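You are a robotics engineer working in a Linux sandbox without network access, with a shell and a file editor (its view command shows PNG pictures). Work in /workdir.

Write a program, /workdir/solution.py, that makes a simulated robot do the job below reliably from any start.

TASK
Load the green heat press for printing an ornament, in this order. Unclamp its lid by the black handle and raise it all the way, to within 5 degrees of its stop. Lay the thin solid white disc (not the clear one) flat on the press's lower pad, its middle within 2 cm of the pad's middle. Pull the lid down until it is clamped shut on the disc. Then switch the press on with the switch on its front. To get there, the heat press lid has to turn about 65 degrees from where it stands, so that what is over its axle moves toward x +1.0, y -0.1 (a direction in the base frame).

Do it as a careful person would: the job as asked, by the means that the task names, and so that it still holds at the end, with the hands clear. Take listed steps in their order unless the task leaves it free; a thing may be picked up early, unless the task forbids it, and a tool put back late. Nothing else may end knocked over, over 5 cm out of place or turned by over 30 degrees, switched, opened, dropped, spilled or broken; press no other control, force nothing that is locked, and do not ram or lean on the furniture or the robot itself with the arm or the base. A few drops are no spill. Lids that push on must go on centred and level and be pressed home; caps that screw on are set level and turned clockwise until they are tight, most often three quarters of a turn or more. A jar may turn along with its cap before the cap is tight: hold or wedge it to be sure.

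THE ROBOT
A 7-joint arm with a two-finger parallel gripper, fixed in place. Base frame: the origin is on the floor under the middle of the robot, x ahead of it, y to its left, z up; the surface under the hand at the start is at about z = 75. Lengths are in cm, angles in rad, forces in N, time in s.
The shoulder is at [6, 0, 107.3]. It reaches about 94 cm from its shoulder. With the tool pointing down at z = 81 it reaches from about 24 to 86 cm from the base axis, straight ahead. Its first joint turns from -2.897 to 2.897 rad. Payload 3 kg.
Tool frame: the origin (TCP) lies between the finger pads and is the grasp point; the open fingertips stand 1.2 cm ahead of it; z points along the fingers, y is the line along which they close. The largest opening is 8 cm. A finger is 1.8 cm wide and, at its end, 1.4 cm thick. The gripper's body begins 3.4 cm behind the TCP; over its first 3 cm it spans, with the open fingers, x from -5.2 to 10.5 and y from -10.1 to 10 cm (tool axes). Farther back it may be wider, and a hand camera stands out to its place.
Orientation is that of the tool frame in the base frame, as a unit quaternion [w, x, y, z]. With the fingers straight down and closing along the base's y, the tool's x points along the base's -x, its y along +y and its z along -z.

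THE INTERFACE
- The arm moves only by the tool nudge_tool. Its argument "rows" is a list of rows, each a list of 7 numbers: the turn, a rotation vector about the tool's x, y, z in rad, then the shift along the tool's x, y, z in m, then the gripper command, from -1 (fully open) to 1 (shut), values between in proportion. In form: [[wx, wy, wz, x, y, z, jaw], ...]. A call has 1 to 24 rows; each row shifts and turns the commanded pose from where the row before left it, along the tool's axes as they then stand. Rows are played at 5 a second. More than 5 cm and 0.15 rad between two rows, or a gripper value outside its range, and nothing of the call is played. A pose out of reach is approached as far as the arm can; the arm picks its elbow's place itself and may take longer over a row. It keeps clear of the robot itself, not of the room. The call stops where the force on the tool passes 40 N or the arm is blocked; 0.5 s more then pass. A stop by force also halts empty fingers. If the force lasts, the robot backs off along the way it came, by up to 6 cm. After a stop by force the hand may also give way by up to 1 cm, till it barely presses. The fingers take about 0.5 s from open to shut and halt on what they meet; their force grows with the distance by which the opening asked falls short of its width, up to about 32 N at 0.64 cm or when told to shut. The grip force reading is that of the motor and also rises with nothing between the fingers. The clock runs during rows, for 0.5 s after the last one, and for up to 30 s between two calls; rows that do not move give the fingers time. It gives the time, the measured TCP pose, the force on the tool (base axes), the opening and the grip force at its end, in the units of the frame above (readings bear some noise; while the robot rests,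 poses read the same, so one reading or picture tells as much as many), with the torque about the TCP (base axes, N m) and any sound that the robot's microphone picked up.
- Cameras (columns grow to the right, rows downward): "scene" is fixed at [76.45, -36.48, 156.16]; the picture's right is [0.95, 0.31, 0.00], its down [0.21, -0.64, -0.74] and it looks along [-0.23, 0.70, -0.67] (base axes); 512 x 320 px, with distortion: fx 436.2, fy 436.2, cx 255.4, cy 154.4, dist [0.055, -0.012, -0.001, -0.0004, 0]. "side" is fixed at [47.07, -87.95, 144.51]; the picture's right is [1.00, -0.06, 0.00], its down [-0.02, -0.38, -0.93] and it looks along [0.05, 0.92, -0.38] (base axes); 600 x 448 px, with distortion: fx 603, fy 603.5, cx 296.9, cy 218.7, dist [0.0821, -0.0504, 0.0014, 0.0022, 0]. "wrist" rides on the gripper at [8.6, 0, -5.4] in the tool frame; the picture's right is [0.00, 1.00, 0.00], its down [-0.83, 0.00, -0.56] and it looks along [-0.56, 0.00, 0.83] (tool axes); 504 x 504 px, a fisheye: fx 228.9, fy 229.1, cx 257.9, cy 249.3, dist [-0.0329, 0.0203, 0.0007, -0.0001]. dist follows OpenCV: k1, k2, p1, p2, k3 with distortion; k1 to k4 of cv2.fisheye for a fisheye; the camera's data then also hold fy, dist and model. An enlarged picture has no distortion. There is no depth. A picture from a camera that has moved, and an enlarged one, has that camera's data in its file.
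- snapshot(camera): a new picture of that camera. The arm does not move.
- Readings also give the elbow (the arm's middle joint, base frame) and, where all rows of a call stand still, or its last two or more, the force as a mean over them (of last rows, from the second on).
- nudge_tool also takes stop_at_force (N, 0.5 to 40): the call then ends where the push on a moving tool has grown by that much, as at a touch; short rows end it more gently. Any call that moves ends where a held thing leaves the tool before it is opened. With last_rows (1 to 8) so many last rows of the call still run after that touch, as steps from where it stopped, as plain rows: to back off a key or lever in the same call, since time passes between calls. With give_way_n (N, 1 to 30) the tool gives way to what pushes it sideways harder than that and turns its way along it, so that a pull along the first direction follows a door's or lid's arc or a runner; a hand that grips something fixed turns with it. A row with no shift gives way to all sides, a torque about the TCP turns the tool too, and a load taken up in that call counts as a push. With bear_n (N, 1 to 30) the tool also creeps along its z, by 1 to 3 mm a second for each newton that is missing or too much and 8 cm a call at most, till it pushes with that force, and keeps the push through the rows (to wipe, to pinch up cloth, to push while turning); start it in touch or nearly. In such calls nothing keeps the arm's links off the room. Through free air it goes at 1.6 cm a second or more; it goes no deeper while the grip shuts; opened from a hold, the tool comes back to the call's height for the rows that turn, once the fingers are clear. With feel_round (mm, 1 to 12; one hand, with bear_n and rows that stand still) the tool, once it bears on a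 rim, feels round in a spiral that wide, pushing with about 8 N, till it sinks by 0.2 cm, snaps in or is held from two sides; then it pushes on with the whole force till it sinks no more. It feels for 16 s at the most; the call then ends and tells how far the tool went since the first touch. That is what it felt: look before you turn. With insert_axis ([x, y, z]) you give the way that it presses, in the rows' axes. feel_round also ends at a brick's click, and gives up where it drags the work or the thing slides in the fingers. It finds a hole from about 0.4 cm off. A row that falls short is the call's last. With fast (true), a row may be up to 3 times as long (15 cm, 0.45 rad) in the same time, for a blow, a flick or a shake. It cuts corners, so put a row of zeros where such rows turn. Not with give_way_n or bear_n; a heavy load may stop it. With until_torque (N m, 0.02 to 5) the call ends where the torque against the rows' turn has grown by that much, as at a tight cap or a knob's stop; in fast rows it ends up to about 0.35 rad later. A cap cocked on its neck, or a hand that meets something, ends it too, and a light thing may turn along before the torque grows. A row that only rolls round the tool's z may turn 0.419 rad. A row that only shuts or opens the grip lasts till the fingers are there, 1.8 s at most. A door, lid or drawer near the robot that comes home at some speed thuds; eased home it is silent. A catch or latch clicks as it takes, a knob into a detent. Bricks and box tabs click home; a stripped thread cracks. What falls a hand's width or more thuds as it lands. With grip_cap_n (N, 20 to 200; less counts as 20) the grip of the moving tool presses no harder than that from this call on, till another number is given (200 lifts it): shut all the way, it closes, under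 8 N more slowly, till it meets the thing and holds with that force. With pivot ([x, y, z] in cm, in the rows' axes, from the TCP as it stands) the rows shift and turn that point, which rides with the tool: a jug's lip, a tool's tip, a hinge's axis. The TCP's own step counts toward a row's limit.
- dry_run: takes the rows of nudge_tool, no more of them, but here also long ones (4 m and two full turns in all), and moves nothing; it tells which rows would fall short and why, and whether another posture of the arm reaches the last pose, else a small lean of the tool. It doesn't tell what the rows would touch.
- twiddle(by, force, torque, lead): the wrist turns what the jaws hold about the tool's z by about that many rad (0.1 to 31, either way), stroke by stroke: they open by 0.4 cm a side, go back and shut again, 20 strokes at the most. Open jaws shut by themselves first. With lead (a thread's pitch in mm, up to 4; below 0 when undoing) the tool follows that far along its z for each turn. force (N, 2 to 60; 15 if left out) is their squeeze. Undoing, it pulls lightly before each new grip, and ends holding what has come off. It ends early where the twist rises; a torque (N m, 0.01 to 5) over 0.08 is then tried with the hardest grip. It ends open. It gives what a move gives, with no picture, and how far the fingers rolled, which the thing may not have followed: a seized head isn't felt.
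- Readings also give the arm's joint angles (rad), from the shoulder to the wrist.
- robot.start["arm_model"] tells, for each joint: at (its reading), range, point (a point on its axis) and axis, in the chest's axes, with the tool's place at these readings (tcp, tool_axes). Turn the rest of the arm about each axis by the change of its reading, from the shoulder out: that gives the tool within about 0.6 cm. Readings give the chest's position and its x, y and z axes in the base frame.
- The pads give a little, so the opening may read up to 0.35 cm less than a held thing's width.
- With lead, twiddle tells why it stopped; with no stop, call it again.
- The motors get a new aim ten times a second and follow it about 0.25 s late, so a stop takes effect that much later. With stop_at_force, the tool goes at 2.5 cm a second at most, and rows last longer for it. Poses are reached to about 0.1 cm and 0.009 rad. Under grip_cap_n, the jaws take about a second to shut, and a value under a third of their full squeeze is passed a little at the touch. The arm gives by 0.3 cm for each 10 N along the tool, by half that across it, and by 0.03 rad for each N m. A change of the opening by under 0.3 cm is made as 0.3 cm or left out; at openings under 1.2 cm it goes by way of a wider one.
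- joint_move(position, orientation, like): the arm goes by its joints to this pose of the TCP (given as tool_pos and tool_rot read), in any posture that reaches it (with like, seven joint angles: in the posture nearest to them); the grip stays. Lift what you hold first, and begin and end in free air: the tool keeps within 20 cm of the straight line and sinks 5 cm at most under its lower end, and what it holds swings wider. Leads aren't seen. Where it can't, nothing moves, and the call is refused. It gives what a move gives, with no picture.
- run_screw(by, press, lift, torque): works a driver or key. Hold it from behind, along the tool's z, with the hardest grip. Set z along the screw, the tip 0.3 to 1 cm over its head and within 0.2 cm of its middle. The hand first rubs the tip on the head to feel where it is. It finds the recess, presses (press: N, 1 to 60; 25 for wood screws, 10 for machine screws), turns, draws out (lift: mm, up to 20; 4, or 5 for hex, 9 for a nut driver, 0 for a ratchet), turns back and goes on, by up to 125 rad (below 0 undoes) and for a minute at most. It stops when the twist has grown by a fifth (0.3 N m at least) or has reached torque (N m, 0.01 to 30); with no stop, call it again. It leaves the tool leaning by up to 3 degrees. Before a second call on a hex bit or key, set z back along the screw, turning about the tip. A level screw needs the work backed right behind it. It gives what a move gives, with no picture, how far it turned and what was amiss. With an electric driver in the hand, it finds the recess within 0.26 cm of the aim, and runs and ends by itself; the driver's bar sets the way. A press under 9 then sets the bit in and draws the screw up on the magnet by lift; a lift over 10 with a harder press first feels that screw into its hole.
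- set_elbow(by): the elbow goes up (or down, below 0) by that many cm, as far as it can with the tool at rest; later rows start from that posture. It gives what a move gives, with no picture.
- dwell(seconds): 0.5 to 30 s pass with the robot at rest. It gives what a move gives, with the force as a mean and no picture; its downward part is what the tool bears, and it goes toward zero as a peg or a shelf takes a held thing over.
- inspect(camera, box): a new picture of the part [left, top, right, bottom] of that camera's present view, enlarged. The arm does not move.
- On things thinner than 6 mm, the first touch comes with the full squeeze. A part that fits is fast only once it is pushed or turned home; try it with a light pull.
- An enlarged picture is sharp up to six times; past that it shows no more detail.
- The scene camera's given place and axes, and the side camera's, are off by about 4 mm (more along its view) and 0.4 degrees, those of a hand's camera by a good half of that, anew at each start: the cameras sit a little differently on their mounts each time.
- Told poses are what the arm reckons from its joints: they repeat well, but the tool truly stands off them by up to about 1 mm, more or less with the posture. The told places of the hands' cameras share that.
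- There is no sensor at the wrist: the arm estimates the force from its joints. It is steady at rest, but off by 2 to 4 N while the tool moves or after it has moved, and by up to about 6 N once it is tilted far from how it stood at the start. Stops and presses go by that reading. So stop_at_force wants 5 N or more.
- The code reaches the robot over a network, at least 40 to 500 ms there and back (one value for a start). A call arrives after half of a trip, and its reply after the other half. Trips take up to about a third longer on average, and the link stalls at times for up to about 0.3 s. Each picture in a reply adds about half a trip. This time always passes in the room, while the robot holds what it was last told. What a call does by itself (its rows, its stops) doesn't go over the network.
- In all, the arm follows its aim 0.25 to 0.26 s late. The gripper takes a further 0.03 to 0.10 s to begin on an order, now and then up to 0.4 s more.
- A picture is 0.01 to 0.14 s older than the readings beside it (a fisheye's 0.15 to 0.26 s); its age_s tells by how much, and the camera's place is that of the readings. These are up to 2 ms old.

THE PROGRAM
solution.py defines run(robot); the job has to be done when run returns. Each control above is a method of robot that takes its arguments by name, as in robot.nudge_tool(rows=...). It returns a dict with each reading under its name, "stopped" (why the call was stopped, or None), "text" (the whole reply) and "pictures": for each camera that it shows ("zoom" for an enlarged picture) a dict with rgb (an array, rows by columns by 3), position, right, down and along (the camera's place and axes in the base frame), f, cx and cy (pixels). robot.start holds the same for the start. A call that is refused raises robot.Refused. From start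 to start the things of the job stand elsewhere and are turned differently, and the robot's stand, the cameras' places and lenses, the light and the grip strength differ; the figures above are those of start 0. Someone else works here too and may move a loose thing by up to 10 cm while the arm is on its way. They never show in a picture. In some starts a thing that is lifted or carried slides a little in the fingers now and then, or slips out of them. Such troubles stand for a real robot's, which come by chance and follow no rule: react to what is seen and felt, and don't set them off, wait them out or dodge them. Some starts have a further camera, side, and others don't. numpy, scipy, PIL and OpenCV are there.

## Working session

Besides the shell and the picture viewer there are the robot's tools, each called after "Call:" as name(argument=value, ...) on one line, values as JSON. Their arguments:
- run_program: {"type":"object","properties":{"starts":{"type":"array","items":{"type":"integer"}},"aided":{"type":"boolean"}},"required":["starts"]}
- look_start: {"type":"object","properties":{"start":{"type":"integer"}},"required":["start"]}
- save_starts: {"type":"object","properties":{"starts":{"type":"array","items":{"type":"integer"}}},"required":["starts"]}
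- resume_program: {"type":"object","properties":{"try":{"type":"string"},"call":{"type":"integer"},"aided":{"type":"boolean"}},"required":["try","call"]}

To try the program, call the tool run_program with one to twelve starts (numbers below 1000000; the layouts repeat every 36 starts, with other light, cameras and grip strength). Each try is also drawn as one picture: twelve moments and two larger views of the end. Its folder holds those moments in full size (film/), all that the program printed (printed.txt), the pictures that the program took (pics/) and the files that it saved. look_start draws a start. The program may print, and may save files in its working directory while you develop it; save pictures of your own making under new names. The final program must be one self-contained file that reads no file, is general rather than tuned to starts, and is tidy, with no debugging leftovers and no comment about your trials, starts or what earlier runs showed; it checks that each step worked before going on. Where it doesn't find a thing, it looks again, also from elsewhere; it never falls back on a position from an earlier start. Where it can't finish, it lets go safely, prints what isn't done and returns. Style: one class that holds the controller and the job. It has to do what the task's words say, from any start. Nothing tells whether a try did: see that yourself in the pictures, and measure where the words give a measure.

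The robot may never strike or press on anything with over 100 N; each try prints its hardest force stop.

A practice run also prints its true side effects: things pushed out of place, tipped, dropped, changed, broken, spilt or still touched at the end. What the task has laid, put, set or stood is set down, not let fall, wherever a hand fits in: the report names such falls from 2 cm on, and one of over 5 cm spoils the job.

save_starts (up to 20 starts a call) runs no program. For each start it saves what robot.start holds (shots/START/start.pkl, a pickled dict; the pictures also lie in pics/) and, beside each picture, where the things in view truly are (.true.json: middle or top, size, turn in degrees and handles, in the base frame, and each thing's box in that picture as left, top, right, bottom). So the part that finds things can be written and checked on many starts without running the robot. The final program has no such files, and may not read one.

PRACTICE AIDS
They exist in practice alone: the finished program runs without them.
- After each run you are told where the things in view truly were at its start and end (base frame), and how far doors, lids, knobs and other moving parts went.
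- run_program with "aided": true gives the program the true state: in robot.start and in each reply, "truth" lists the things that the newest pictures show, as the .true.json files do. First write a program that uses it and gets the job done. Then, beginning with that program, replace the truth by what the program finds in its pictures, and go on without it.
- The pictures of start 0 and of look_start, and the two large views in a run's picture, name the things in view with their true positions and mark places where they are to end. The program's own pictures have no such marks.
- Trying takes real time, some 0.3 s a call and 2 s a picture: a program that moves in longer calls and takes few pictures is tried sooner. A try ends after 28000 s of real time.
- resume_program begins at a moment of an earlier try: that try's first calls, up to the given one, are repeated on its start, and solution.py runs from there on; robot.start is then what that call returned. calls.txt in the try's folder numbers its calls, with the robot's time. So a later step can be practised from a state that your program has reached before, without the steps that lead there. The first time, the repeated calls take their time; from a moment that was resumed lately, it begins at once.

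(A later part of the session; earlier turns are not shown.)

```bash
cd /workdir && cat tools/main.py
```

```text
"""Loads the green heat press: raise the lid, lay the white disc on the pad, clamp the lid, switch on.

Lengths are in cm and angles in degrees. The press's own frame has its origin on the floor under the
middle of the pad: u runs back to the hinge, v to the left, z up. Things are found by sliding models
of their outlines over pictures from the hand's camera.
"""
import cv2
import numpy as np
from scipy.ndimage import gaussian_filter, map_coordinates
from scipy.spatial.transform import Rotation

UP = np.array([0.0, 0.0, 1.0])
TABLE_Z = 75.0
PAD_Z = 81.0
PIVOT = np.array([16.0, 0.0, 85.0])
HANDLE = np.array([-11.5, 0.0, 90.0])
HANDLE_WIDTH = 2.4
LID_STOP = 65.0
CLAMP_RANGE = 9.0               # below this angle the clamp pulls the lid shut
SWITCH_OFF = np.array([-9.7, -4.3, 77.1])
SWITCH_TRAVEL = 1.4             # toward -v
DISC_PLACE = (-0.4, -0.5)       # a little off the pad's middle, to keep the hand off the lid and a wall
DISC_RADIUS = 3.7               # of its white face
DISC_THICKNESS = 0.3
DISC_WIDTH = 7.45               # the opening of the jaws round it
TABLE_TILT = 4.0                # of the hand as it picks the disc up
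PAD_TILT = 11.0                 # of the hand under the open lid
MACHINES_U = -8.0               # the machines' fronts, at the height of the hand's body
WALL_V = 9.0                    # a wall may stand this close beside the press
NEAR_BASE = 39.0                # nearer than this to the base axis, the hand has to lean toward the robot
FINGERTIP_CORNERS = np.array([(0.9, 0, 1.2), (-0.9, 0, 1.2)])
HAND_CORNERS = np.array([(x, y, -3.4) for x in (-2.5, 2.5) for y in (-10.1, 10.1)]
                        + [(-5.2, y, -4.3) for y in (-1.8, 1.8)])
FULL_GAP = 8.0
# The last three joints, in rad. Left to itself, the wrist may bend backward and run into its limit.
WRIST_FOR_LOOKING = (-0.4, 0.7, 0.9)
WRIST_FOR_HANDLE = (-1.8, 0.9, 0.8)
WRIST_FOR_SWITCH = (-1.2, 0.9, 1.8)


# ---------------------------------------------------------------- geometry and pictures

def turn(axis, degrees):
    return Rotation.from_euler(axis, degrees, degrees=True).as_matrix()


def bearing(vector):
    return np.degrees(np.arctan2(vector[1], vector[0]))


def tool_axes(yaw, tilt, roll=0.0):
    """Fingers down, leaning by tilt toward the heading yaw, then rolled about themselves."""
    return turn("z", yaw) @ turn("y", 180 - tilt) @ turn("z", roll)


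def circle(count, middle=0.0, half=180.0):
    """Level unit vectors spread over an arc."""
    angles = np.radians(middle + half * ((2 * np.arange(count) + 1) / count - 1))
    return np.stack([np.cos(angles), np.sin(angles), 0 * angles], -1)


def square(centre, extent, step):
    """A level grid of points round a centre."""
    x, y = np.meshgrid(*[np.arange(-extent, extent + step / 2, step)] * 2)
    return centre + np.stack([x, y, 0 * x], -1)


def on_lid(points, angle):
    """Where points of the shut lid come to lie at a lid angle, in the press's frame."""
    return PIVOT + (np.asarray(points) - PIVOT) @ turn("y", angle).T


def on_table(poses, points):
    """Points of the press in the base frame, for each of its poses (x, y, yaw)."""
    cos, sin = np.cos(np.radians(poses[:, 2:])), np.sin(np.radians(poses[:, 2:]))
    u, v, z = points.T
    return np.stack([poses[:, :1] + cos * u - sin * v, poses[:, 1:2] + sin * u + cos * v, z + 0 * cos], -1)


def project(pic, points):
    """The columns and rows at which base-frame points appear in a picture."""
    offset = np.asarray(points, float) - pic["position"]
    x, y, z = (offset @ np.asarray(pic[axis]) for axis in ("right", "down", "along"))
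    k = pic.get("dist")
    if pic.get("model") == "fisheye":
        radius = np.hypot(x, y) + 1e-9
        angle = np.arctan2(radius, z)
        gain = angle * np.polyval([*k[::-1], 1], angle ** 2) / radius
    else:
        gain = 1 / np.maximum(z, 1e-3)
        if k is not None:
            gain = gain * np.polyval([k[1], k[0], 1], np.minimum((x * x + y * y) * gain ** 2, 1))
    return np.stack([pic["cx"] + pic["f"] * gain * x, pic["cy"] + pic.get("fy", pic["f"]) * gain * y], -1)


def sample(image, pic, points, outside="nearest"):
    """An image's values at base-frame points."""
    at = project(pic, points)
    return map_coordinates(image, [at[..., 1], at[..., 0]], order=1, mode=outside)


def shades(pic, place, blur):
    """Measures of colour that exposure leaves alone, blurred by so many cm at a place."""
    sigma = max(0.6, blur * pic["f"] / np.linalg.norm(place - pic["position"]))
    r, g, b = cv2.split(pic["rgb"].astype(np.float32))
    unlit = np.clip(2 * g - r, 0, g)        # leaves out the display's red digits
    r, g, b, unlit = (cv2.GaussianBlur(plane, (0, 0), sigma) for plane in (r, g, b, unlit))

    def excess(more, less):
        return (more - less) / (more + less + 10)

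    return {"light": np.log((r + g + b) / 3 + 8), "dark": -np.log(unlit + 8), "brown": excess(r, b),
            "yellow": excess(np.minimum(r, g), b), "red": excess(r, np.maximum(g, b))}


def outline(shade, contrast, corners, spacing=0.4):
    """A flat polygon that has more of a shade than its surround, as edge points with inward normals."""
    corners = np.array(corners, float)
    following = np.roll(corners, -1, 0)
    axis = np.cross(corners, following).sum(0)
    points, normals = [], []
    for a, b in zip(corners, following):
        count = max(1, round(np.linalg.norm(b - a) / spacing))
        inward = np.cross(axis, b - a)
        points += [a + (b - a) * (i + 0.5) / count for i in range(count)]
        normals += [inward / np.linalg.norm(inward)] * count
    return shade, contrast, np.array(points), np.array(normals)


def front_plate(u, right, left, bottom, top):
    return [(u, right, bottom), (u, left, bottom), (u, left, top), (u, right, top)]


DISPLAY = outline("dark", 1.0, front_plate(-9.0, 0.35, 7.68, 76.4, 78.05))
SWITCH_LEGEND = outline("light", 0.8, front_plate(-9.0, -6.72, -3.28, 77.98, 78.87))
LABEL_CORNERS = front_plate(-8.22, -6.05, 6.05, 83.35, 84.66)
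LABEL = outline("yellow", 0.5, LABEL_CORNERS)
# An open finger's black pad as the hand's camera sees it, laid on the tool's y-z plane.
FINGER_PAD = [(3.61, -0.97), (4.36, -0.98), (5.31, 0.02), (5.46, 0.02), (5.46, 1.7), (4.27, 1.68), (4.08, 1.38),
              (4.08, 1.16), (3.86, 1.03), (3.68, 0.62), (3.61, 0.03), (3.75, -0.18), (3.61, -0.39)]
FINGERS = [outline("dark", 0.8, [(0, side * y, z) for y, z in FINGER_PAD], 0.2) for side in (1, -1)]


def fit(pic, outlines, place, guess, span, per_cm, coarse, fine):
    """Searches, coarse to fine, for the parameters at which outlines lie on the picture's edges.

    place(parameters, points) puts model points into the base frame; per_cm tells how much of each
    parameter moves them by 1 cm. Gives the parameters and a score from -1 to 1.
    """
    best, span, per_cm = (np.array(value, float) for value in (guess, span, per_cm))
    middle = place(best[None], outlines[0][2]).mean((0, 1))
    step = coarse
    while step > 0.01:
        reach = max(step, fine)
        images = shades(pic, middle, reach / 2)
        ticks = [np.arange(-n, n + 1) * step * k for n, k in zip(np.round(span / per_cm / step), per_cm)]
        tries = best + np.stack(np.meshgrid(*ticks), -1).reshape(-1, len(best))
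        scores = 0
        for shade, contrast, points, normals in outlines:
            inside, outside = (sample(images[shade], pic, place(tries, points + side * reach * normals))
                               for side in (1, -1))
            scores = scores + np.tanh((inside - outside) / contrast).mean(1) / len(outlines)
        best, span, step = tries[scores.argmax()], 1.5 * step * per_cm, step / 2
    return best, scores.max()


def green_place(pics):
    """The place within reach that most pictures show in the press's blue-green, or None."""
    points = square(np.array([0, 0, PAD_Z + 2]), 100, 1.0)
    votes = 0
    for pic in pics:
        rgb = cv2.GaussianBlur(pic["rgb"].astype(np.float32), (0, 0), 1)
        white = np.median(rgb[rgb.sum(2) >= np.percentile(rgb.sum(2), 60)], 0)
        r, g, b = cv2.split(rgb * (white[1] / white))
        green = (g - r > 0.16 * (g + r + 10)) & (b - r > 0.5 * (g - r)) & (b < 1.12 * g)
        votes = votes + sample(green.astype(np.float32), pic, points, "constant")
    distance = np.linalg.norm(points[..., :2], axis=-1)
    votes = gaussian_filter(votes * (distance > 35) * (distance < 100), 6)
    return points.reshape(-1, 3)[votes.argmax()] if votes.max() > 0.2 else None


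def round_things(pic, centre, extent, count):
    """The likeliest middles of bright, disc-sized circles on the level of centre, best first."""
    step = 0.15
    points = square(centre, extent, step)
    light = sample(shades(pic, centre, 0.1)["light"], pic, points)

    def shifted(by):
        matrix = np.float32([[1, 0, -by[0] / step], [0, 1, -by[1] / step]])
        return cv2.warpAffine(light, matrix, light.shape, borderMode=cv2.BORDER_REPLICATE)

    score = np.mean([np.tanh((shifted((DISC_RADIUS - 0.35) * way) - shifted((DISC_RADIUS + 0.2) * way)) / 0.05)
                     for way in circle(32)], 0)
    score -= 0.7 * np.maximum(gaussian_filter(score, 1.5 / step), 0)
    found = []
    while len(found) < count and score.max() > 0.4:
        found.append(points.reshape(-1, 3)[score.argmax()])
        score[np.linalg.norm(points - found[-1], axis=-1) < 3] = 0
    return found


def fit_disc(pic, guess):
    """Fits a circle to the half of a disc's edge that faces the camera, where its rim shows.

    Gives the middle, the radius, the edge's score and by how much the rim is browner than the face.
    """
    ways = circle(60, bearing(pic["position"] - guess), 95)

    def place(circles, points):
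        x, y, radius = circles.T[:, :, None]
        scale = radius / DISC_RADIUS
        return np.stack([x + scale * points[:, 0], y + scale * points[:, 1], guess[2] + 0 * scale * points[:, 2]], -1)

    (x, y, radius), score = fit(pic, [("light", 0.4, DISC_RADIUS * ways, -ways)], place,
                                [*guess[:2], DISC_RADIUS], [0.7, 0.7, 0.25], [1, 1, 1], 0.12, 0.05)
    middle, near = np.array([x, y, guess[2]]), ways[15:45]
    brown = shades(pic, middle, 0.02)["brown"]
    rim, face = middle + (radius + 0.06) * near - 0.12 * UP, middle + (radius - 0.4) * near
    return middle, radius, score, np.median(sample(brown, pic, rim) - sample(brown, pic, face))


# ---------------------------------------------------------------- the controller and the job

class HeatPressJob:
    def __init__(self, robot):
        self.robot = robot
        self.reading = robot.start
        self.aim = None                     # the pose last commanded, while it is known
        self.gap = FULL_GAP                 # the opening last commanded
        self.holding = None                 # "handle", "disc" or None
        self.clicked = False
        self.camera_shift = np.zeros(3)     # from the hand camera's told place to its true one, in tool axes
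        self.first_pose = self.place, self.axes
        self.press = None                   # x, y, yaw
        self.lid = 0.0

    # ---- moving

    @property
    def place(self):
        return np.array(self.reading["tool_pos"], float)

    @property
    def axes(self):
        w, x, y, z = self.reading["tool_rot"]
        return Rotation.from_quat([x, y, z, w]).as_matrix()

    def play(self, rows, **options):
        """Plays rows with the present opening; tells whether they ran to their end."""
        jaw = 1 - 2 * self.gap / FULL_GAP
        for first in range(0, len(rows), 24):
            self.reading = self.robot.nudge_tool(
                rows=[[*map(float, row), jaw] for row in rows[first:first + 24]], **options)
            self.clicked |= "click" in self.reading["text"]
            if self.reading["stopped"] or "out of reach" in self.reading["text"]:
                self.aim = None
                return False
        return True

    def move(self, *poses, step=4.0, **options):
        """Leads the tool along straight lines through poses, by step cm a row; tells whether it wasn't stopped.

        Rows go on from the commanded pose, which the measured one stands in for unless the handle is held.
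        """
        place, axes = self.place, self.axes
        if self.aim and (self.holding == "handle" or (
                np.linalg.norm(self.aim[0] - place) < 0.15
                and Rotation.from_matrix(axes.T @ self.aim[1]).magnitude() < 0.012)):
            place, axes = self.aim
        rows = []
        for next_place, next_axes in poses:
            shift, spin = next_place - place, Rotation.from_matrix(axes.T @ next_axes).as_rotvec()
            count = int(max(np.linalg.norm(shift) / step, np.linalg.norm(spin) / 0.13)) + 1
            for _ in range(count):
                rows.append([*spin / count, *axes.T @ shift / count / 100])
                axes = axes @ Rotation.from_rotvec(spin / count).as_matrix()
            place = next_place
        self.aim = place, axes
        return self.play(rows + [[0] * 6] * 2, **options)

    def travel(self, *poses, step=4.0):
        """A move through free air, which has to arrive."""
        if not self.move(*poses, step=step):
            raise RuntimeError(f"the arm did not arrive ({self.reading['stopped'] or 'out of reach'})")

    def take_posture(self, place, axes, wrist):
        """Goes to a pose by the joints, the wrist's three near the given angles and the elbow up on the right."""
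        x, y, z, w = Rotation.from_matrix(axes).as_quat()
        heading = np.radians(bearing(place - 20 * axes[:, 2]))
        self.aim = None
        self.reading = self.robot.joint_move(position=place.tolist(), orientation=[float(n) for n in (w, x, y, z)],
                                             like=[float(heading) - 0.4, 0.4, 0.4, 2.2, *wrist])
        if self.reading["stopped"]:
            raise RuntimeError(f"the arm did not arrive ({self.reading['stopped']})")

    def set_gap(self, gap, **options):
        self.gap = gap
        self.play([[0] * 6] * 2, **options)
        return self.reading["finger_gap"]

    def back_off(self, distance):
        self.move((self.place - distance * self.axes[:, 2], self.axes), step=2)

    def touch_down(self, place, axes, surface):
        """Lowers the fingertips gently on to a surface; tells how far over it they were stopped."""
        spot = place * [1, 1, 0] + (surface - (FINGERTIP_CORNERS @ axes[2]).min()) * UP
        if self.move((spot + 0.6 * UP, axes), step=0.3, stop_at_force=8):
            self.move((spot + 0.5 * UP, axes))
            self.move((spot - 0.25 * UP, axes), step=0.05, stop_at_force=5)
        return self.place[2] - spot[2]

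    # ---- the press's frame

    def at(self, *point):
        """Points of the press's frame, given as u, v, z or as an array, in the base frame."""
        return np.squeeze(point) @ turn("z", self.press[2]).T + [*self.press[:2], 0]

    def local(self, place):
< truncated lines 320-344 >
... place from where it sees the open fingers."""
        place, axes = self.place, self.axes
        pic = self.look(place + np.array([(0, y, z) for y in (-6, 6) for z in (-1.5, 2.5)]) @ axes.T)
        shift, score = fit(pic, FINGERS, lambda shifts, points: place + (points - shifts[:, None]) @ axes.T,
                           [0, 0, 0], [1, 1, 1], [1, 1, 1], 0.2, 0.06)
        if score > 0.4:
            self.camera_shift += shift

    def search_green(self):
        """The press's rough place, from all cameras, turning the hand round the robot where needed."""
        for heading in (None, 0, 50, 100, -50, -100):
            if heading is not None:
                for way in np.linspace(bearing(self.place), heading, 4):
                    self.travel((turn("z", way) @ [45, 0, 118], tool_axes(way, 10)))
            place = green_place([self.robot.snapshot(camera=name)["pictures"][name]
                                 for name in self.robot.start["pictures"]])
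            if place is not None:
                yield place

    def find_press(self):
        """Finds the press without knowing where it stood, its lid being as last seen."""
        label = outline("yellow", 0.5, on_lid(LABEL_CORNERS, self.lid))
        for rough in self.search_green():
            heading = bearing(rough)
            self.travel((rough + turn("z", heading) @ [-35, 0, 26], tool_axes(heading, 10 + 0.4 * self.lid)))
            self.calibrate()
            pic = self.look(np.vstack([rough + 17 * circle(8) + rise * UP for rise in (-6, 0.4 * self.lid)]))
            pose, score = fit(pic, [label, DISPLAY, SWITCH_LEGEND], on_table,
                              [*rough[:2], heading], [9, 9, 60], [1, 1, 6], 0.6, 0.12)
            if score > 0.35:
                self.press = pose
                return
        raise RuntimeError("the press is not to be seen")

    def measure_press(self, highest_lid):
        """Renews the press's pose and its lid's angle from where the hand is; tells whether it could."""
        angles = np.linspace(0, highest_lid, 3)
        pic = self.look(self.at(np.vstack([front_plate(-9, -11, 11, TABLE_Z - 1, PAD_Z)]
                                          + [on_lid(front_plate(-8, -8, 8, 81, 87), a) for a in angles])))
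        pose, score = fit(pic, [DISPLAY, SWITCH_LEGEND], on_table, self.press, [2.4, 2.4, 8], [1, 1, 6], 0.3, 0.12)
        (lid,), lid_score = fit(
            pic, [LABEL], lambda tries, points: np.array([on_table(pose[None], on_lid(points, a))[0] for a, in tries]),
            [highest_lid / 2], [highest_lid / 2 + 3], [2.4], 0.3, 0.12)
        if score < 0.35 or lid_score < 0.2:
            return False
        self.press, self.lid = pose, lid
        return True

    def overview(self):
        """Measures the press and its lid from in front of it, searching anew if it has gone."""
        for side in (-4, -12, -4):
            pose = self.at(-26, side, 112), self.facing(35, -side - 4)
            if not self.move(pose):
                self.take_posture(*pose, WRIST_FOR_LOOKING)
            if self.measure_press(LID_STOP + 3):
                return
            if side == -12:
                self.find_press()
        raise RuntimeError("the press can't be made out")

    def see_disc(self, centre, extent, brown=-1.0):
        """The middle of the white disc's face, on the level of centre and near it, or None.

        The clear disc is wider, and has neither a strong edge nor a brown rim.
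        """
        found = None
        others = round_things(self.look(centre + extent * circle(8)), centre, extent, 4)
        for guess in others:
            middle, radius, edge, rim = fit_disc(self.look(guess + 5.5 * circle(8)), guess)
            if edge > 0.45 and abs(radius - DISC_RADIUS) < 0.12 and rim > brown:
                found = middle
                break
        return found

    def find_disc(self):
        """Searches the table in front of the machines for the white disc."""
        for u, v in ((-30, -20), (-24, -35), (-24, -3), (-30, -55)):
            self.travel((self.at(u, v, 112), self.facing(0)))
            disc = self.see_disc(self.at(-26, v, TABLE_Z + DISC_THICKNESS), 36)
            if disc is not None:
                return disc
        raise RuntimeError("the white disc is not to be seen")

    def disc_on_pad(self):
        return self.see_disc(self.at(-2, 0, PAD_Z + DISC_THICKNESS), 9)

    def switch_position(self):
        """How far the red slider stands toward its mark I, as a share of its travel."""
        offsets = np.array([(0, v, z) for v in np.arange(-3.5, 2, 0.05) for z in np.arange(-0.5, 0.51, 0.1)])
        points = self.at(SWITCH_OFF + offsets)
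        pic = self.look(self.at(SWITCH_OFF + front_plate(0, -5, 4, -3, 3)))
        red = sample(shades(pic, points[0], 0.03)["red"], pic, points) > 0.25
        return -offsets[red, 1].mean() / SWITCH_TRAVEL if red.sum() > 60 else 0.0

    # ---- the lid

    def take_handle(self):
        """Grips the handle of the lid as it stands; tells whether the fingers have it."""
        place, axes = self.handle_pose(self.lid)
        self.gap = 6.0
        self.take_posture(self.at(self.local(place - 16 * axes[:, 2]) - [0, 6, 0]), axes, WRIST_FOR_HANDLE)
        self.travel((place - 10 * axes[:, 2], axes))
        if self.lid < CLAMP_RANGE and not self.measure_press(CLAMP_RANGE):
            self.leave_handle()
            return False
        place, axes = self.handle_pose(self.lid)
        self.travel((place - 5 * axes[:, 2], axes), step=1.5)
        if self.move((place, axes), step=0.5, stop_at_force=10):
            self.holding = "handle"
            if abs(self.set_gap(0, grip_cap_n=200) - HANDLE_WIDTH) < 0.35:
                return True
        self.leave_handle()
        return False

    def leave_handle(self):
        self.set_gap(6.0)
        self.holding = None
        self.back_off(10)
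        self.gap = FULL_GAP
        self.travel((self.at(-25, -6, 110), self.facing(35, roll=-55)))

    def unclamp(self):
        """Lifts the lid out of its clamp. A pull toward the front keeps the press from tipping back."""
        slip = self.place - self.handle_pose(self.lid)[0]
        poses = []
        for angle in np.linspace(self.lid, CLAMP_RANGE, 19):
            place, axes = self.handle_pose(angle, np.interp(angle, [0, 3, 6, CLAMP_RANGE], [0, 0.5, 0.5, 0.2]))
            poses.append((place + slip, axes))
        moved = self.move(*poses)
        return moved and abs(self.reading["finger_gap"] - HANDLE_WIDTH) < 0.35

    def swing(self, start, end, step=1.5, **options):
        """Leads the handle along its arc in loose fingers, which let it turn."""
        self.set_gap(HANDLE_WIDTH + 0.4)
        angles = np.linspace(start, end, int(abs(end - start) / 2.5) + 2)
        return self.move(*map(self.handle_pose, angles), step=step, **options)

    def open_lid(self):
        for _ in range(4):
            if self.take_handle():
                if self.lid > CLAMP_RANGE or self.unclamp():
                    if self.swing(max(self.lid, CLAMP_RANGE), LID_STOP - 3):
                        self.swing(LID_STOP - 3, LID_STOP + 1.5, step=0.15, stop_at_force=6)
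                self.leave_handle()
            self.overview()
            if self.lid > LID_STOP - 3:
                return
        raise RuntimeError("the lid did not open")

    def close_lid(self):
        for _ in range(4):
            self.clicked = False
            if self.take_handle():
                if self.lid < CLAMP_RANGE or self.swing(self.lid, CLAMP_RANGE):
                    self.set_gap(0)
                    angles = np.linspace(min(self.lid, CLAMP_RANGE), -1, 21)
                    if self.move(*(self.handle_pose(angle, 0.15) for angle in angles)) and not self.clicked:
                        self.move(self.handle_pose(-3), step=0.1, stop_at_force=25)
                self.leave_handle()
            self.overview()
            if self.lid < (1.5 if self.clicked else 0.7):
                return
        raise RuntimeError("the lid did not clamp")

    # ---- the disc

    def clear_spot(self, place, rise):
        """A spot over the table near a place, where the hand can turn: off the machines, a wall and the robot."""
        u, v, _ = self.local(place * max(1, (NEAR_BASE + 4) / np.linalg.norm(place[:2])))
        return self.at(min(u, -17), min(v, -3), place[2] + rise)

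    def grip_angles(self, disc, missed):
        """The hand's tilt and yaw for the disc: one that has room there, and has not missed it yet if it can be."""
        if disc[2] > PAD_Z:
            return PAD_TILT, 0
        tilt = np.interp(np.linalg.norm(disc[:2]), [NEAR_BASE - 9, NEAR_BASE + 2], [-15, TABLE_TILT])

        def merit(yaw):
            u, v, _ = (self.local(disc) + HAND_CORNERS @ tool_axes(yaw, tilt).T).T
            return min(MACHINES_U - u.max(), WALL_V - v.max(), 1.0) - abs(yaw) / 200 - missed.count(yaw) / 2

        return tilt, max((0, 25, -25, 50, 70, 85), key=merit)

    def line_up(self, disc, axes):
        """Brings the open fingers over the disc; gives its middle as seen from there, or None."""
        self.travel((self.clear_spot(disc, 8), axes))
        for _ in range(3):
            self.travel((disc + 4 * UP, axes), step=2)
            self.calibrate()
            guess, disc = disc, self.see_disc(disc, 13, brown=0.06)
            if disc is None or not 0.3 < np.linalg.norm(disc - guess) < 1.5:
                break
        return disc

    def pick_disc(self, disc):
        """Grips the disc by its rim with the lowest part of the fingertips; tells whether they have it."""
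        missed = []
        for _ in range(4):
            tilt, yaw = self.grip_angles(disc, missed)
            axes = self.facing(tilt, yaw)
            disc = self.line_up(disc, axes)
            if disc is not None and np.linalg.norm((disc - self.place)[:2]) < 0.6:
                spot = disc + 2 * axes[:, 2] * [1, 1, 0]
                self.travel((spot + 2.3 * UP, axes), step=1)
                if (self.touch_down(spot, axes, disc[2] - DISC_THICKNESS) < 0.3
                        and abs(self.set_gap(0, grip_cap_n=25) - DISC_WIDTH) < 0.25):
                    self.holding = "disc"
                    return True
                missed.append(yaw)
            self.leave_disc()
            if disc is None:
                break
        return False

    def carry_disc(self):
        """Carries the disc, low over the table, and sets it down on the pad.

        Close to the base the hand leans the wrong way for the pad: then it sets the disc down farther out.
        """
        lifted = self.place + 1.7 * UP
        u, v, z = self.local(lifted)
        level, leaning = self.facing(TABLE_TILT), self.facing(PAD_TILT)
        way, surface = [(self.at(*DISC_PLACE, PAD_Z + 3), leaning)], PAD_Z
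        if np.linalg.norm(lifted[:2]) < NEAR_BASE:
            way, surface = [(self.clear_spot(lifted, 0), self.axes)], TABLE_Z
        elif z < PAD_Z:
            way = [(self.at(min(u, -19), min(v, -2.5), z), self.axes), (self.at(-19, -2.5, z), level),
                   (self.at(-16.5, -2.5, 80), level), (self.at(-13.5, -2, PAD_Z + 3), leaning), *way]
        arrived = self.move((lifted, self.axes), *way, step=1.5)
        if abs(self.reading["finger_gap"] - DISC_WIDTH) > 0.4:
            print("The disc has left the fingers; looking for it again.")
        elif arrived:
            self.touch_down(*way[-1], surface)
        else:
            raise RuntimeError(f"the disc could not be carried ({self.reading['stopped'] or 'out of reach'})")

    def leave_disc(self):
        self.set_gap(FULL_GAP)
        self.holding = None
        self.travel((self.place - 2.5 * self.axes[:, 2], self.axes), (self.clear_spot(self.place, 8), self.axes), step=2)

    def load_disc(self):
        for _ in range(8):
            disc = self.disc_on_pad()
            if disc is not None and np.linalg.norm(self.local(disc)[:2]) < 1.5:
                return
            if self.pick_disc(self.find_disc() if disc is None else disc):
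                self.carry_disc()
                self.leave_disc()
            self.overview()
            if self.lid < LID_STOP - 4:
                self.open_lid()
        raise RuntimeError("the disc did not get on to the pad")

    # ---- the switch

    def switch_on(self):
        """Slides the switch with the inner side of one open finger, the hand leaning under the handle."""
        front = self.at(-22, -4, 96), self.facing(5)
        for attempt in range(5):
            self.travel(front)
            if not self.measure_press(CLAMP_RANGE):
                self.overview()
                continue
            position = self.switch_position()
            if position > 0.75:
                return
            axes = self.facing(34, -25, -8)
            v, z = -6.2, 77.95
            self.take_posture(self.at(-23, -7, 86), axes, WRIST_FOR_SWITCH)
            self.travel((self.at(-17.5, v, z + 0.5), axes), step=2)
            self.travel((self.at(-16, v, z), axes), step=1)
            if self.move((self.at(-13, v, z), axes), step=0.3, stop_at_force=8):
                self.move((self.at(-11.4, v, z), axes), step=0.07, stop_at_force=6)
            u = self.local(self.place)[0] - 0.2
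            self.move((self.at(u, v, z), axes))
            self.clicked = False
            self.move((self.at(u, -8.8 - 0.15 * attempt, z), axes), step=0.15)
            self.move((self.at(u, -7.3, z), axes), step=0.5)
            self.travel((self.at(-17.5, -7.3, z + 0.5), axes), (self.at(-22, v, 84), axes), step=1.5)
        raise RuntimeError("the switch did not stay on")

    # ---- the job

    def let_go(self):
        """Sets down or frees what the hand holds, and draws it back."""
        if self.holding == "disc":
            self.move((self.place - 10 * UP, self.axes), step=0.1, stop_at_force=5)
        self.set_gap(FULL_GAP)
        self.holding = None
        self.back_off(8)

    def attempt(self, *steps):
        """Tells whether the steps worked; where one didn't, says why and lets go."""
        try:
            for step in steps:
                step()
        except (RuntimeError, self.robot.Refused) as trouble:
            print(f"Trouble: {trouble}.")
            self.let_go()
            return False
        return True

    def run(self):
        steps = [("find the press", self.find_press), ("raise the lid", self.open_lid),
                 ("lay the disc on the pad", self.load_disc), ("clamp the lid", self.close_lid),
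                 ("switch the press on", self.switch_on)]
        for index, (_, step) in enumerate(steps):
            if not (self.attempt(step) or index > 0 and self.attempt(self.overview, step)):
                print(f"Not done: {', '.join(name for name, _ in steps[index:])}.")
                return
        print("The disc is clamped in the press and the press is on.")


def run(robot):
    HeatPressJob(robot).run()
```

```bash
cd /workdir && cat mk.sh && cat tools/shim.py && cat /tmp/t2.py && cat tools/lg.py; ls
```

```text
#!/bin/bash
# mk.sh [test.py] : solution.py = tools/main.py + shim (+ test)
(sed '/^def run(robot)/,$d' tools/main.py; cat tools/shim.py; [ -n "$1" ] && cat "$1") > solution.py
python -m py_compile solution.py


# ======== test shim
import sys, functools
np.set_printoptions(suppress=True, linewidth=200)
_LOG = open("log.txt", "w")
def log(*a):
    print(*a, file=_LOG, flush=True)
_fit, _fit_disc = fit, fit_disc
def fit(pic, outlines, *a):
    r = _fit(pic, outlines, *a)
    if outlines[0][0] != "light": log("   fit", outlines[0][0], len(outlines), r[0].round(2), round(float(r[1]), 2))
    return r
def fit_disc(pic, guess):
    r = _fit_disc(pic, guess)
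    log("   disc", JOB.local(r[0]).round(2), "r %.2f e %.2f b %.2f" % tuple(r[1:]))
    return r
class Proxy:
    def __init__(s, robot):
        s.r = robot; s.start = robot.start; s.Refused = robot.Refused; s.n = 0
    def __getattr__(s, name):
        f = getattr(s.r, name)
        def g(**k):
            out = f(**k); s.n += 1
            if name not in ("inspect", "snapshot", "dry_run") and JOB.press is not None:
                fr = sys._getframe(1); names = []
                while fr and len(names) < 5:
                    if fr.f_code.co_name not in ("play", "move", "travel", "g"): names.append(fr.f_code.co_name)
                    fr = fr.f_back
                F = np.array(out["wrist_force"]) @ turn("z", JOB.press[2])
                txt = out["text"]
                log("%3d %5.1f %-24s" % (s.n, out["time"], "<".join(names[:2])), JOB.local(np.array(out["tool_pos"])).round(2), "F", F.round(0), "gap", out["finger_gap"],
                    "elb", JOB.local(np.array(out["elbow"])).round(0), "q", np.array(out["joint angles"]).round(2), ("STOP " + out["stopped"][:80]) if out["stopped"] else "",
                    " ".join(w for w in ("click", "thud", "short", "crack") if w in txt))
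                if "short" in txt: log("      ", txt[:400].replace("\n", " | "))
            return out
        return g
def make(robot, cls=None):
    global JOB
    JOB = (cls or HeatPressJob)(Proxy(robot))
    return JOB
def run(robot):
    make(robot).run()
def put(j, place, yaw=0, tilt=4, surface=TABLE_Z):
    assert j.pick_disc(j.find_disc())
    u, v, z = j.local(j.place) + 1.7 * UP
    ax = j.facing(tilt, yaw)
    if surface == TABLE_Z:
        ok = j.move((j.at(u, v, z), j.axes), (j.at(min(u, -19), min(v, -3), z), j.axes), (j.clear_spot(place * [1, 1, 0] + z * UP, 0), ax), (place * [1, 1, 0] + z * UP, ax), step=2)
    else:
        ok = j.move((j.at(u, v, z), j.axes), (j.at(-19, -3, z), j.axes), (j.at(-17, -3, 84), ax), (place * [1, 1, 0] + 84 * UP, ax), step=2)
    if ok: j.touch_down(place, ax, surface)
    j.leave_disc(); j.overview()
    log("==== put", ok, j.local(place).round(1), place.round(1))
def run(robot):
    j = make(robot)
    j.find_press(); j.open_lid()
    k = round(robot.start["tool_pos"][0]), round(robot.start["tool_pos"][1])
    if k == (44, 18): put(j, j.at(-22, 3.5, 0), 80)          # layout 15, wall
    if k == (47, -14): put(j, np.array([33., 3, 0]), 0, -8)        # layout 13, near base
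    if k == (46, 4): put(j, j.at(-5.5, -1.5, 0), 0, 11, PAD_Z)    # layout 5, on the pad
    if k == (38, 31): put(j, j.at(-13.1, 1, 0))    # layouts 1/2, at the press
    if k == (37, 31): put(j, j.at(1.5, -3, 0), 0, 14, PAD_Z)    # layout 4, on the pad
    log(j.attempt(j.load_disc))
import re,numpy as np,glob
def rows(d):
    out=[]
    for l in open(d+'/log.txt'):
        if ' elb ' not in l: continue
        a=[np.array(x.split(),float) for x in re.findall(r'\[(.*?)\]',l)[:4]]
        t=l.split()
        out.append(dict(n=int(t[0]),t=float(t[1]),who=t[2],p=a[0],F=a[1],elb=a[2],q=a[3],gap=float(re.search(r'gap (\S+)',l).group(1)),stop='STOP' in l,line=l))
    return out
def press(d):
    for l in open(d+'/log.txt'):
        if 'fit yellow 3' in l: return np.array(re.search(r'\[(.*?)\]',l).group(1).split(),float)
__pycache__
mk.sh
pics
runs
shots
solution.py
start0
tools
view
```

```bash
cd /workdir && sed -n 312,350p tools/main.py; cat tools/coll.py; ls runs | tail -5; nproc
```

```text
    # ---- the press's frame

    def at(self, *point):
        """Points of the press's frame, given as u, v, z or as an array, in the base frame."""
        return np.squeeze(point) @ turn("z", self.press[2]).T + [*self.press[:2], 0]

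    def local(self, place):
        return (place - [*self.press[:2], 0]) @ turn("z", self.press[2])

    def facing(self, tilt, yaw=0.0, roll=0.0):
        return tool_axes(self.press[2] + yaw, tilt, roll)

    def handle_pose(self, angle, pull=0.0):
        """The grip on the handle, pulled toward the front by so much. Near the clamp it turns with the lid."""
        return self.at(on_lid(HANDLE, angle) - [pull, 0, 0]), self.facing(max(74 - angle, 52), roll=-90)

    # ---- seeing

    def look(self, points):
        """An enlarged picture of some points from the hand's camera."""
        camera = dict(self.robot.start["pictures"]["wrist"])
        first_place, first_axes = self.first_pose
        at = project(camera, first_place + (np.asarray(points) - self.place) @ self.axes @ first_axes.T)
        size = np.array(camera["rgb"].shape[1::-1])
        low = np.clip(at.min(0), 0, size - 41)
        high = np.clip(at.max(0), low + 40, size - 1)
        pic = dict(self.robot.inspect(camera="wrist", box=[int(edge) for edge in (*low, *high)])["pictures"]["zoom"])
        pic["position"] = np.array(pic["position"]) + self.axes @ self.camera_shift
        return pic

    def calibrate(self):
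        """Finds the hand camera's true place from where it sees the open fingers."""
        place, axes = self.place, self.axes
        pic = self.look(place + np.array([(0, y, z) for y in (-6, 6) for z in (-1.5, 2.5)]) @ axes.T)
        shift, score = fit(pic, FINGERS, lambda shifts, points: place + (points - shifts[:, None]) @ axes.T,
                           [0, 0, 0], [1, 1, 1], [1, 1, 1], 0.2, 0.06)
        if score > 0.4:
            self.camera_shift += shift

import numpy as np
from base import *
def grid(lo,hi,st=.5):
    ax=[np.linspace(l,h,max(2,int(np.ceil((h-l)/st))+1)) for l,h in zip(lo,hi)]
    P=np.stack(np.meshgrid(*ax,indexing='ij'),-1).reshape(-1,3)
    m=np.zeros(len(P),int)
    for i in range(3): m+=(np.isclose(P[:,i],lo[i])|np.isclose(P[:,i],hi[i]))
    return P[m>=1]
Rc=np.array([[0,1,0],[-.83,0,-.56],[-.56,0,.83]]).T
body=grid([-1,-10.1,-10],[1,10.1,-3.4],.7); body[:,0]*=1.9+(-3.4-body[:,2])/6.6*1.2
th=np.linspace(0,6.28,24)
link=np.array([[4.5*np.cos(t),4.5*np.sin(t),z] for t in th for z in np.arange(-30,-10,1.)])
PARTS=dict(body=body,box=grid([-5.2,-1.8,-8.2],[-3,1.8,-4.3]),cam=grid([-1.25,-1.25,-2.5],[1.25,1.25,0])@Rc.T+[8.6,0,-5.4],link=np.vstack([link,grid([-3,-9,-15],[3,-4,-11],1)]))
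def fingers(gap):
    g=gap/2; t=grid([-.9,g,-1],[.9,g+1.4,1.2],.3); u=grid([-1.05,g+.5,-3.4],[1.05,g+2.6,-1.5])
    return dict(tipL=t,tipR=t*[1,-1,1],up=np.vstack([u,u*[1,-1,1]]))
def sbox(P,lo,hi,r=0):
    lo=np.array(lo)+r;hi=np.array(hi)-r
    q=np.abs(P-(lo+hi)/2)-(hi-lo)/2
    return np.linalg.norm(np.maximum(q,0),axis=1)+np.minimum(q.max(1),0)-r
def scap(P,a,b,r):
    a=np.array(a,float);b=np.array(b,float);t=np.clip((P-a)@(b-a)/((b-a)@(b-a)),0,1)
    return np.linalg.norm(P-a-t[:,None]*(b-a),axis=1)-r
def world(P,ang=0,handle=True):
    Q=(P-[16,0,85])@Ry(D(ang))+[16,0,85]
    d=dict(table=P[:,2]-75,base=sbox(P,[-9,-9.8,75],[21,9.8,79.1]),pad=sbox(P,[-7.7,-7.7,79],[7.7,7.7,81]),lid=np.minimum(sbox(Q,[-8.3,-8.1,83],[8.3,8.1,85.6]),sbox(Q,[-7.8,-7.8,81.3],[7.8,7.8,83])))
    A=Q.copy();A[:,1]=abs(A[:,1])
    d['bail']=np.minimum(scap(A,[-11.5,5,90],[-8,5,90],.65),scap(A,[-8,5,90],[-2.3,4.8,85.5],.65))
    if handle: d['handle']=scap(A,[-11.5,0,90],[-11.5,4.3,90],1.25)
    return d
def clear(p,R,gap,ang=0,skip=(),handle=True):
    out=[]
    for k,P in {**PARTS,**fingers(gap)}.items():
        if k in skip: continue
        for o,d in world(P@R.T+p,ang,handle).items(): out.append((round(float(d.min()),2),k,o))
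    return sorted(out)
022_start13
022_start139
022_start15
022_start4
022_start5
2
```

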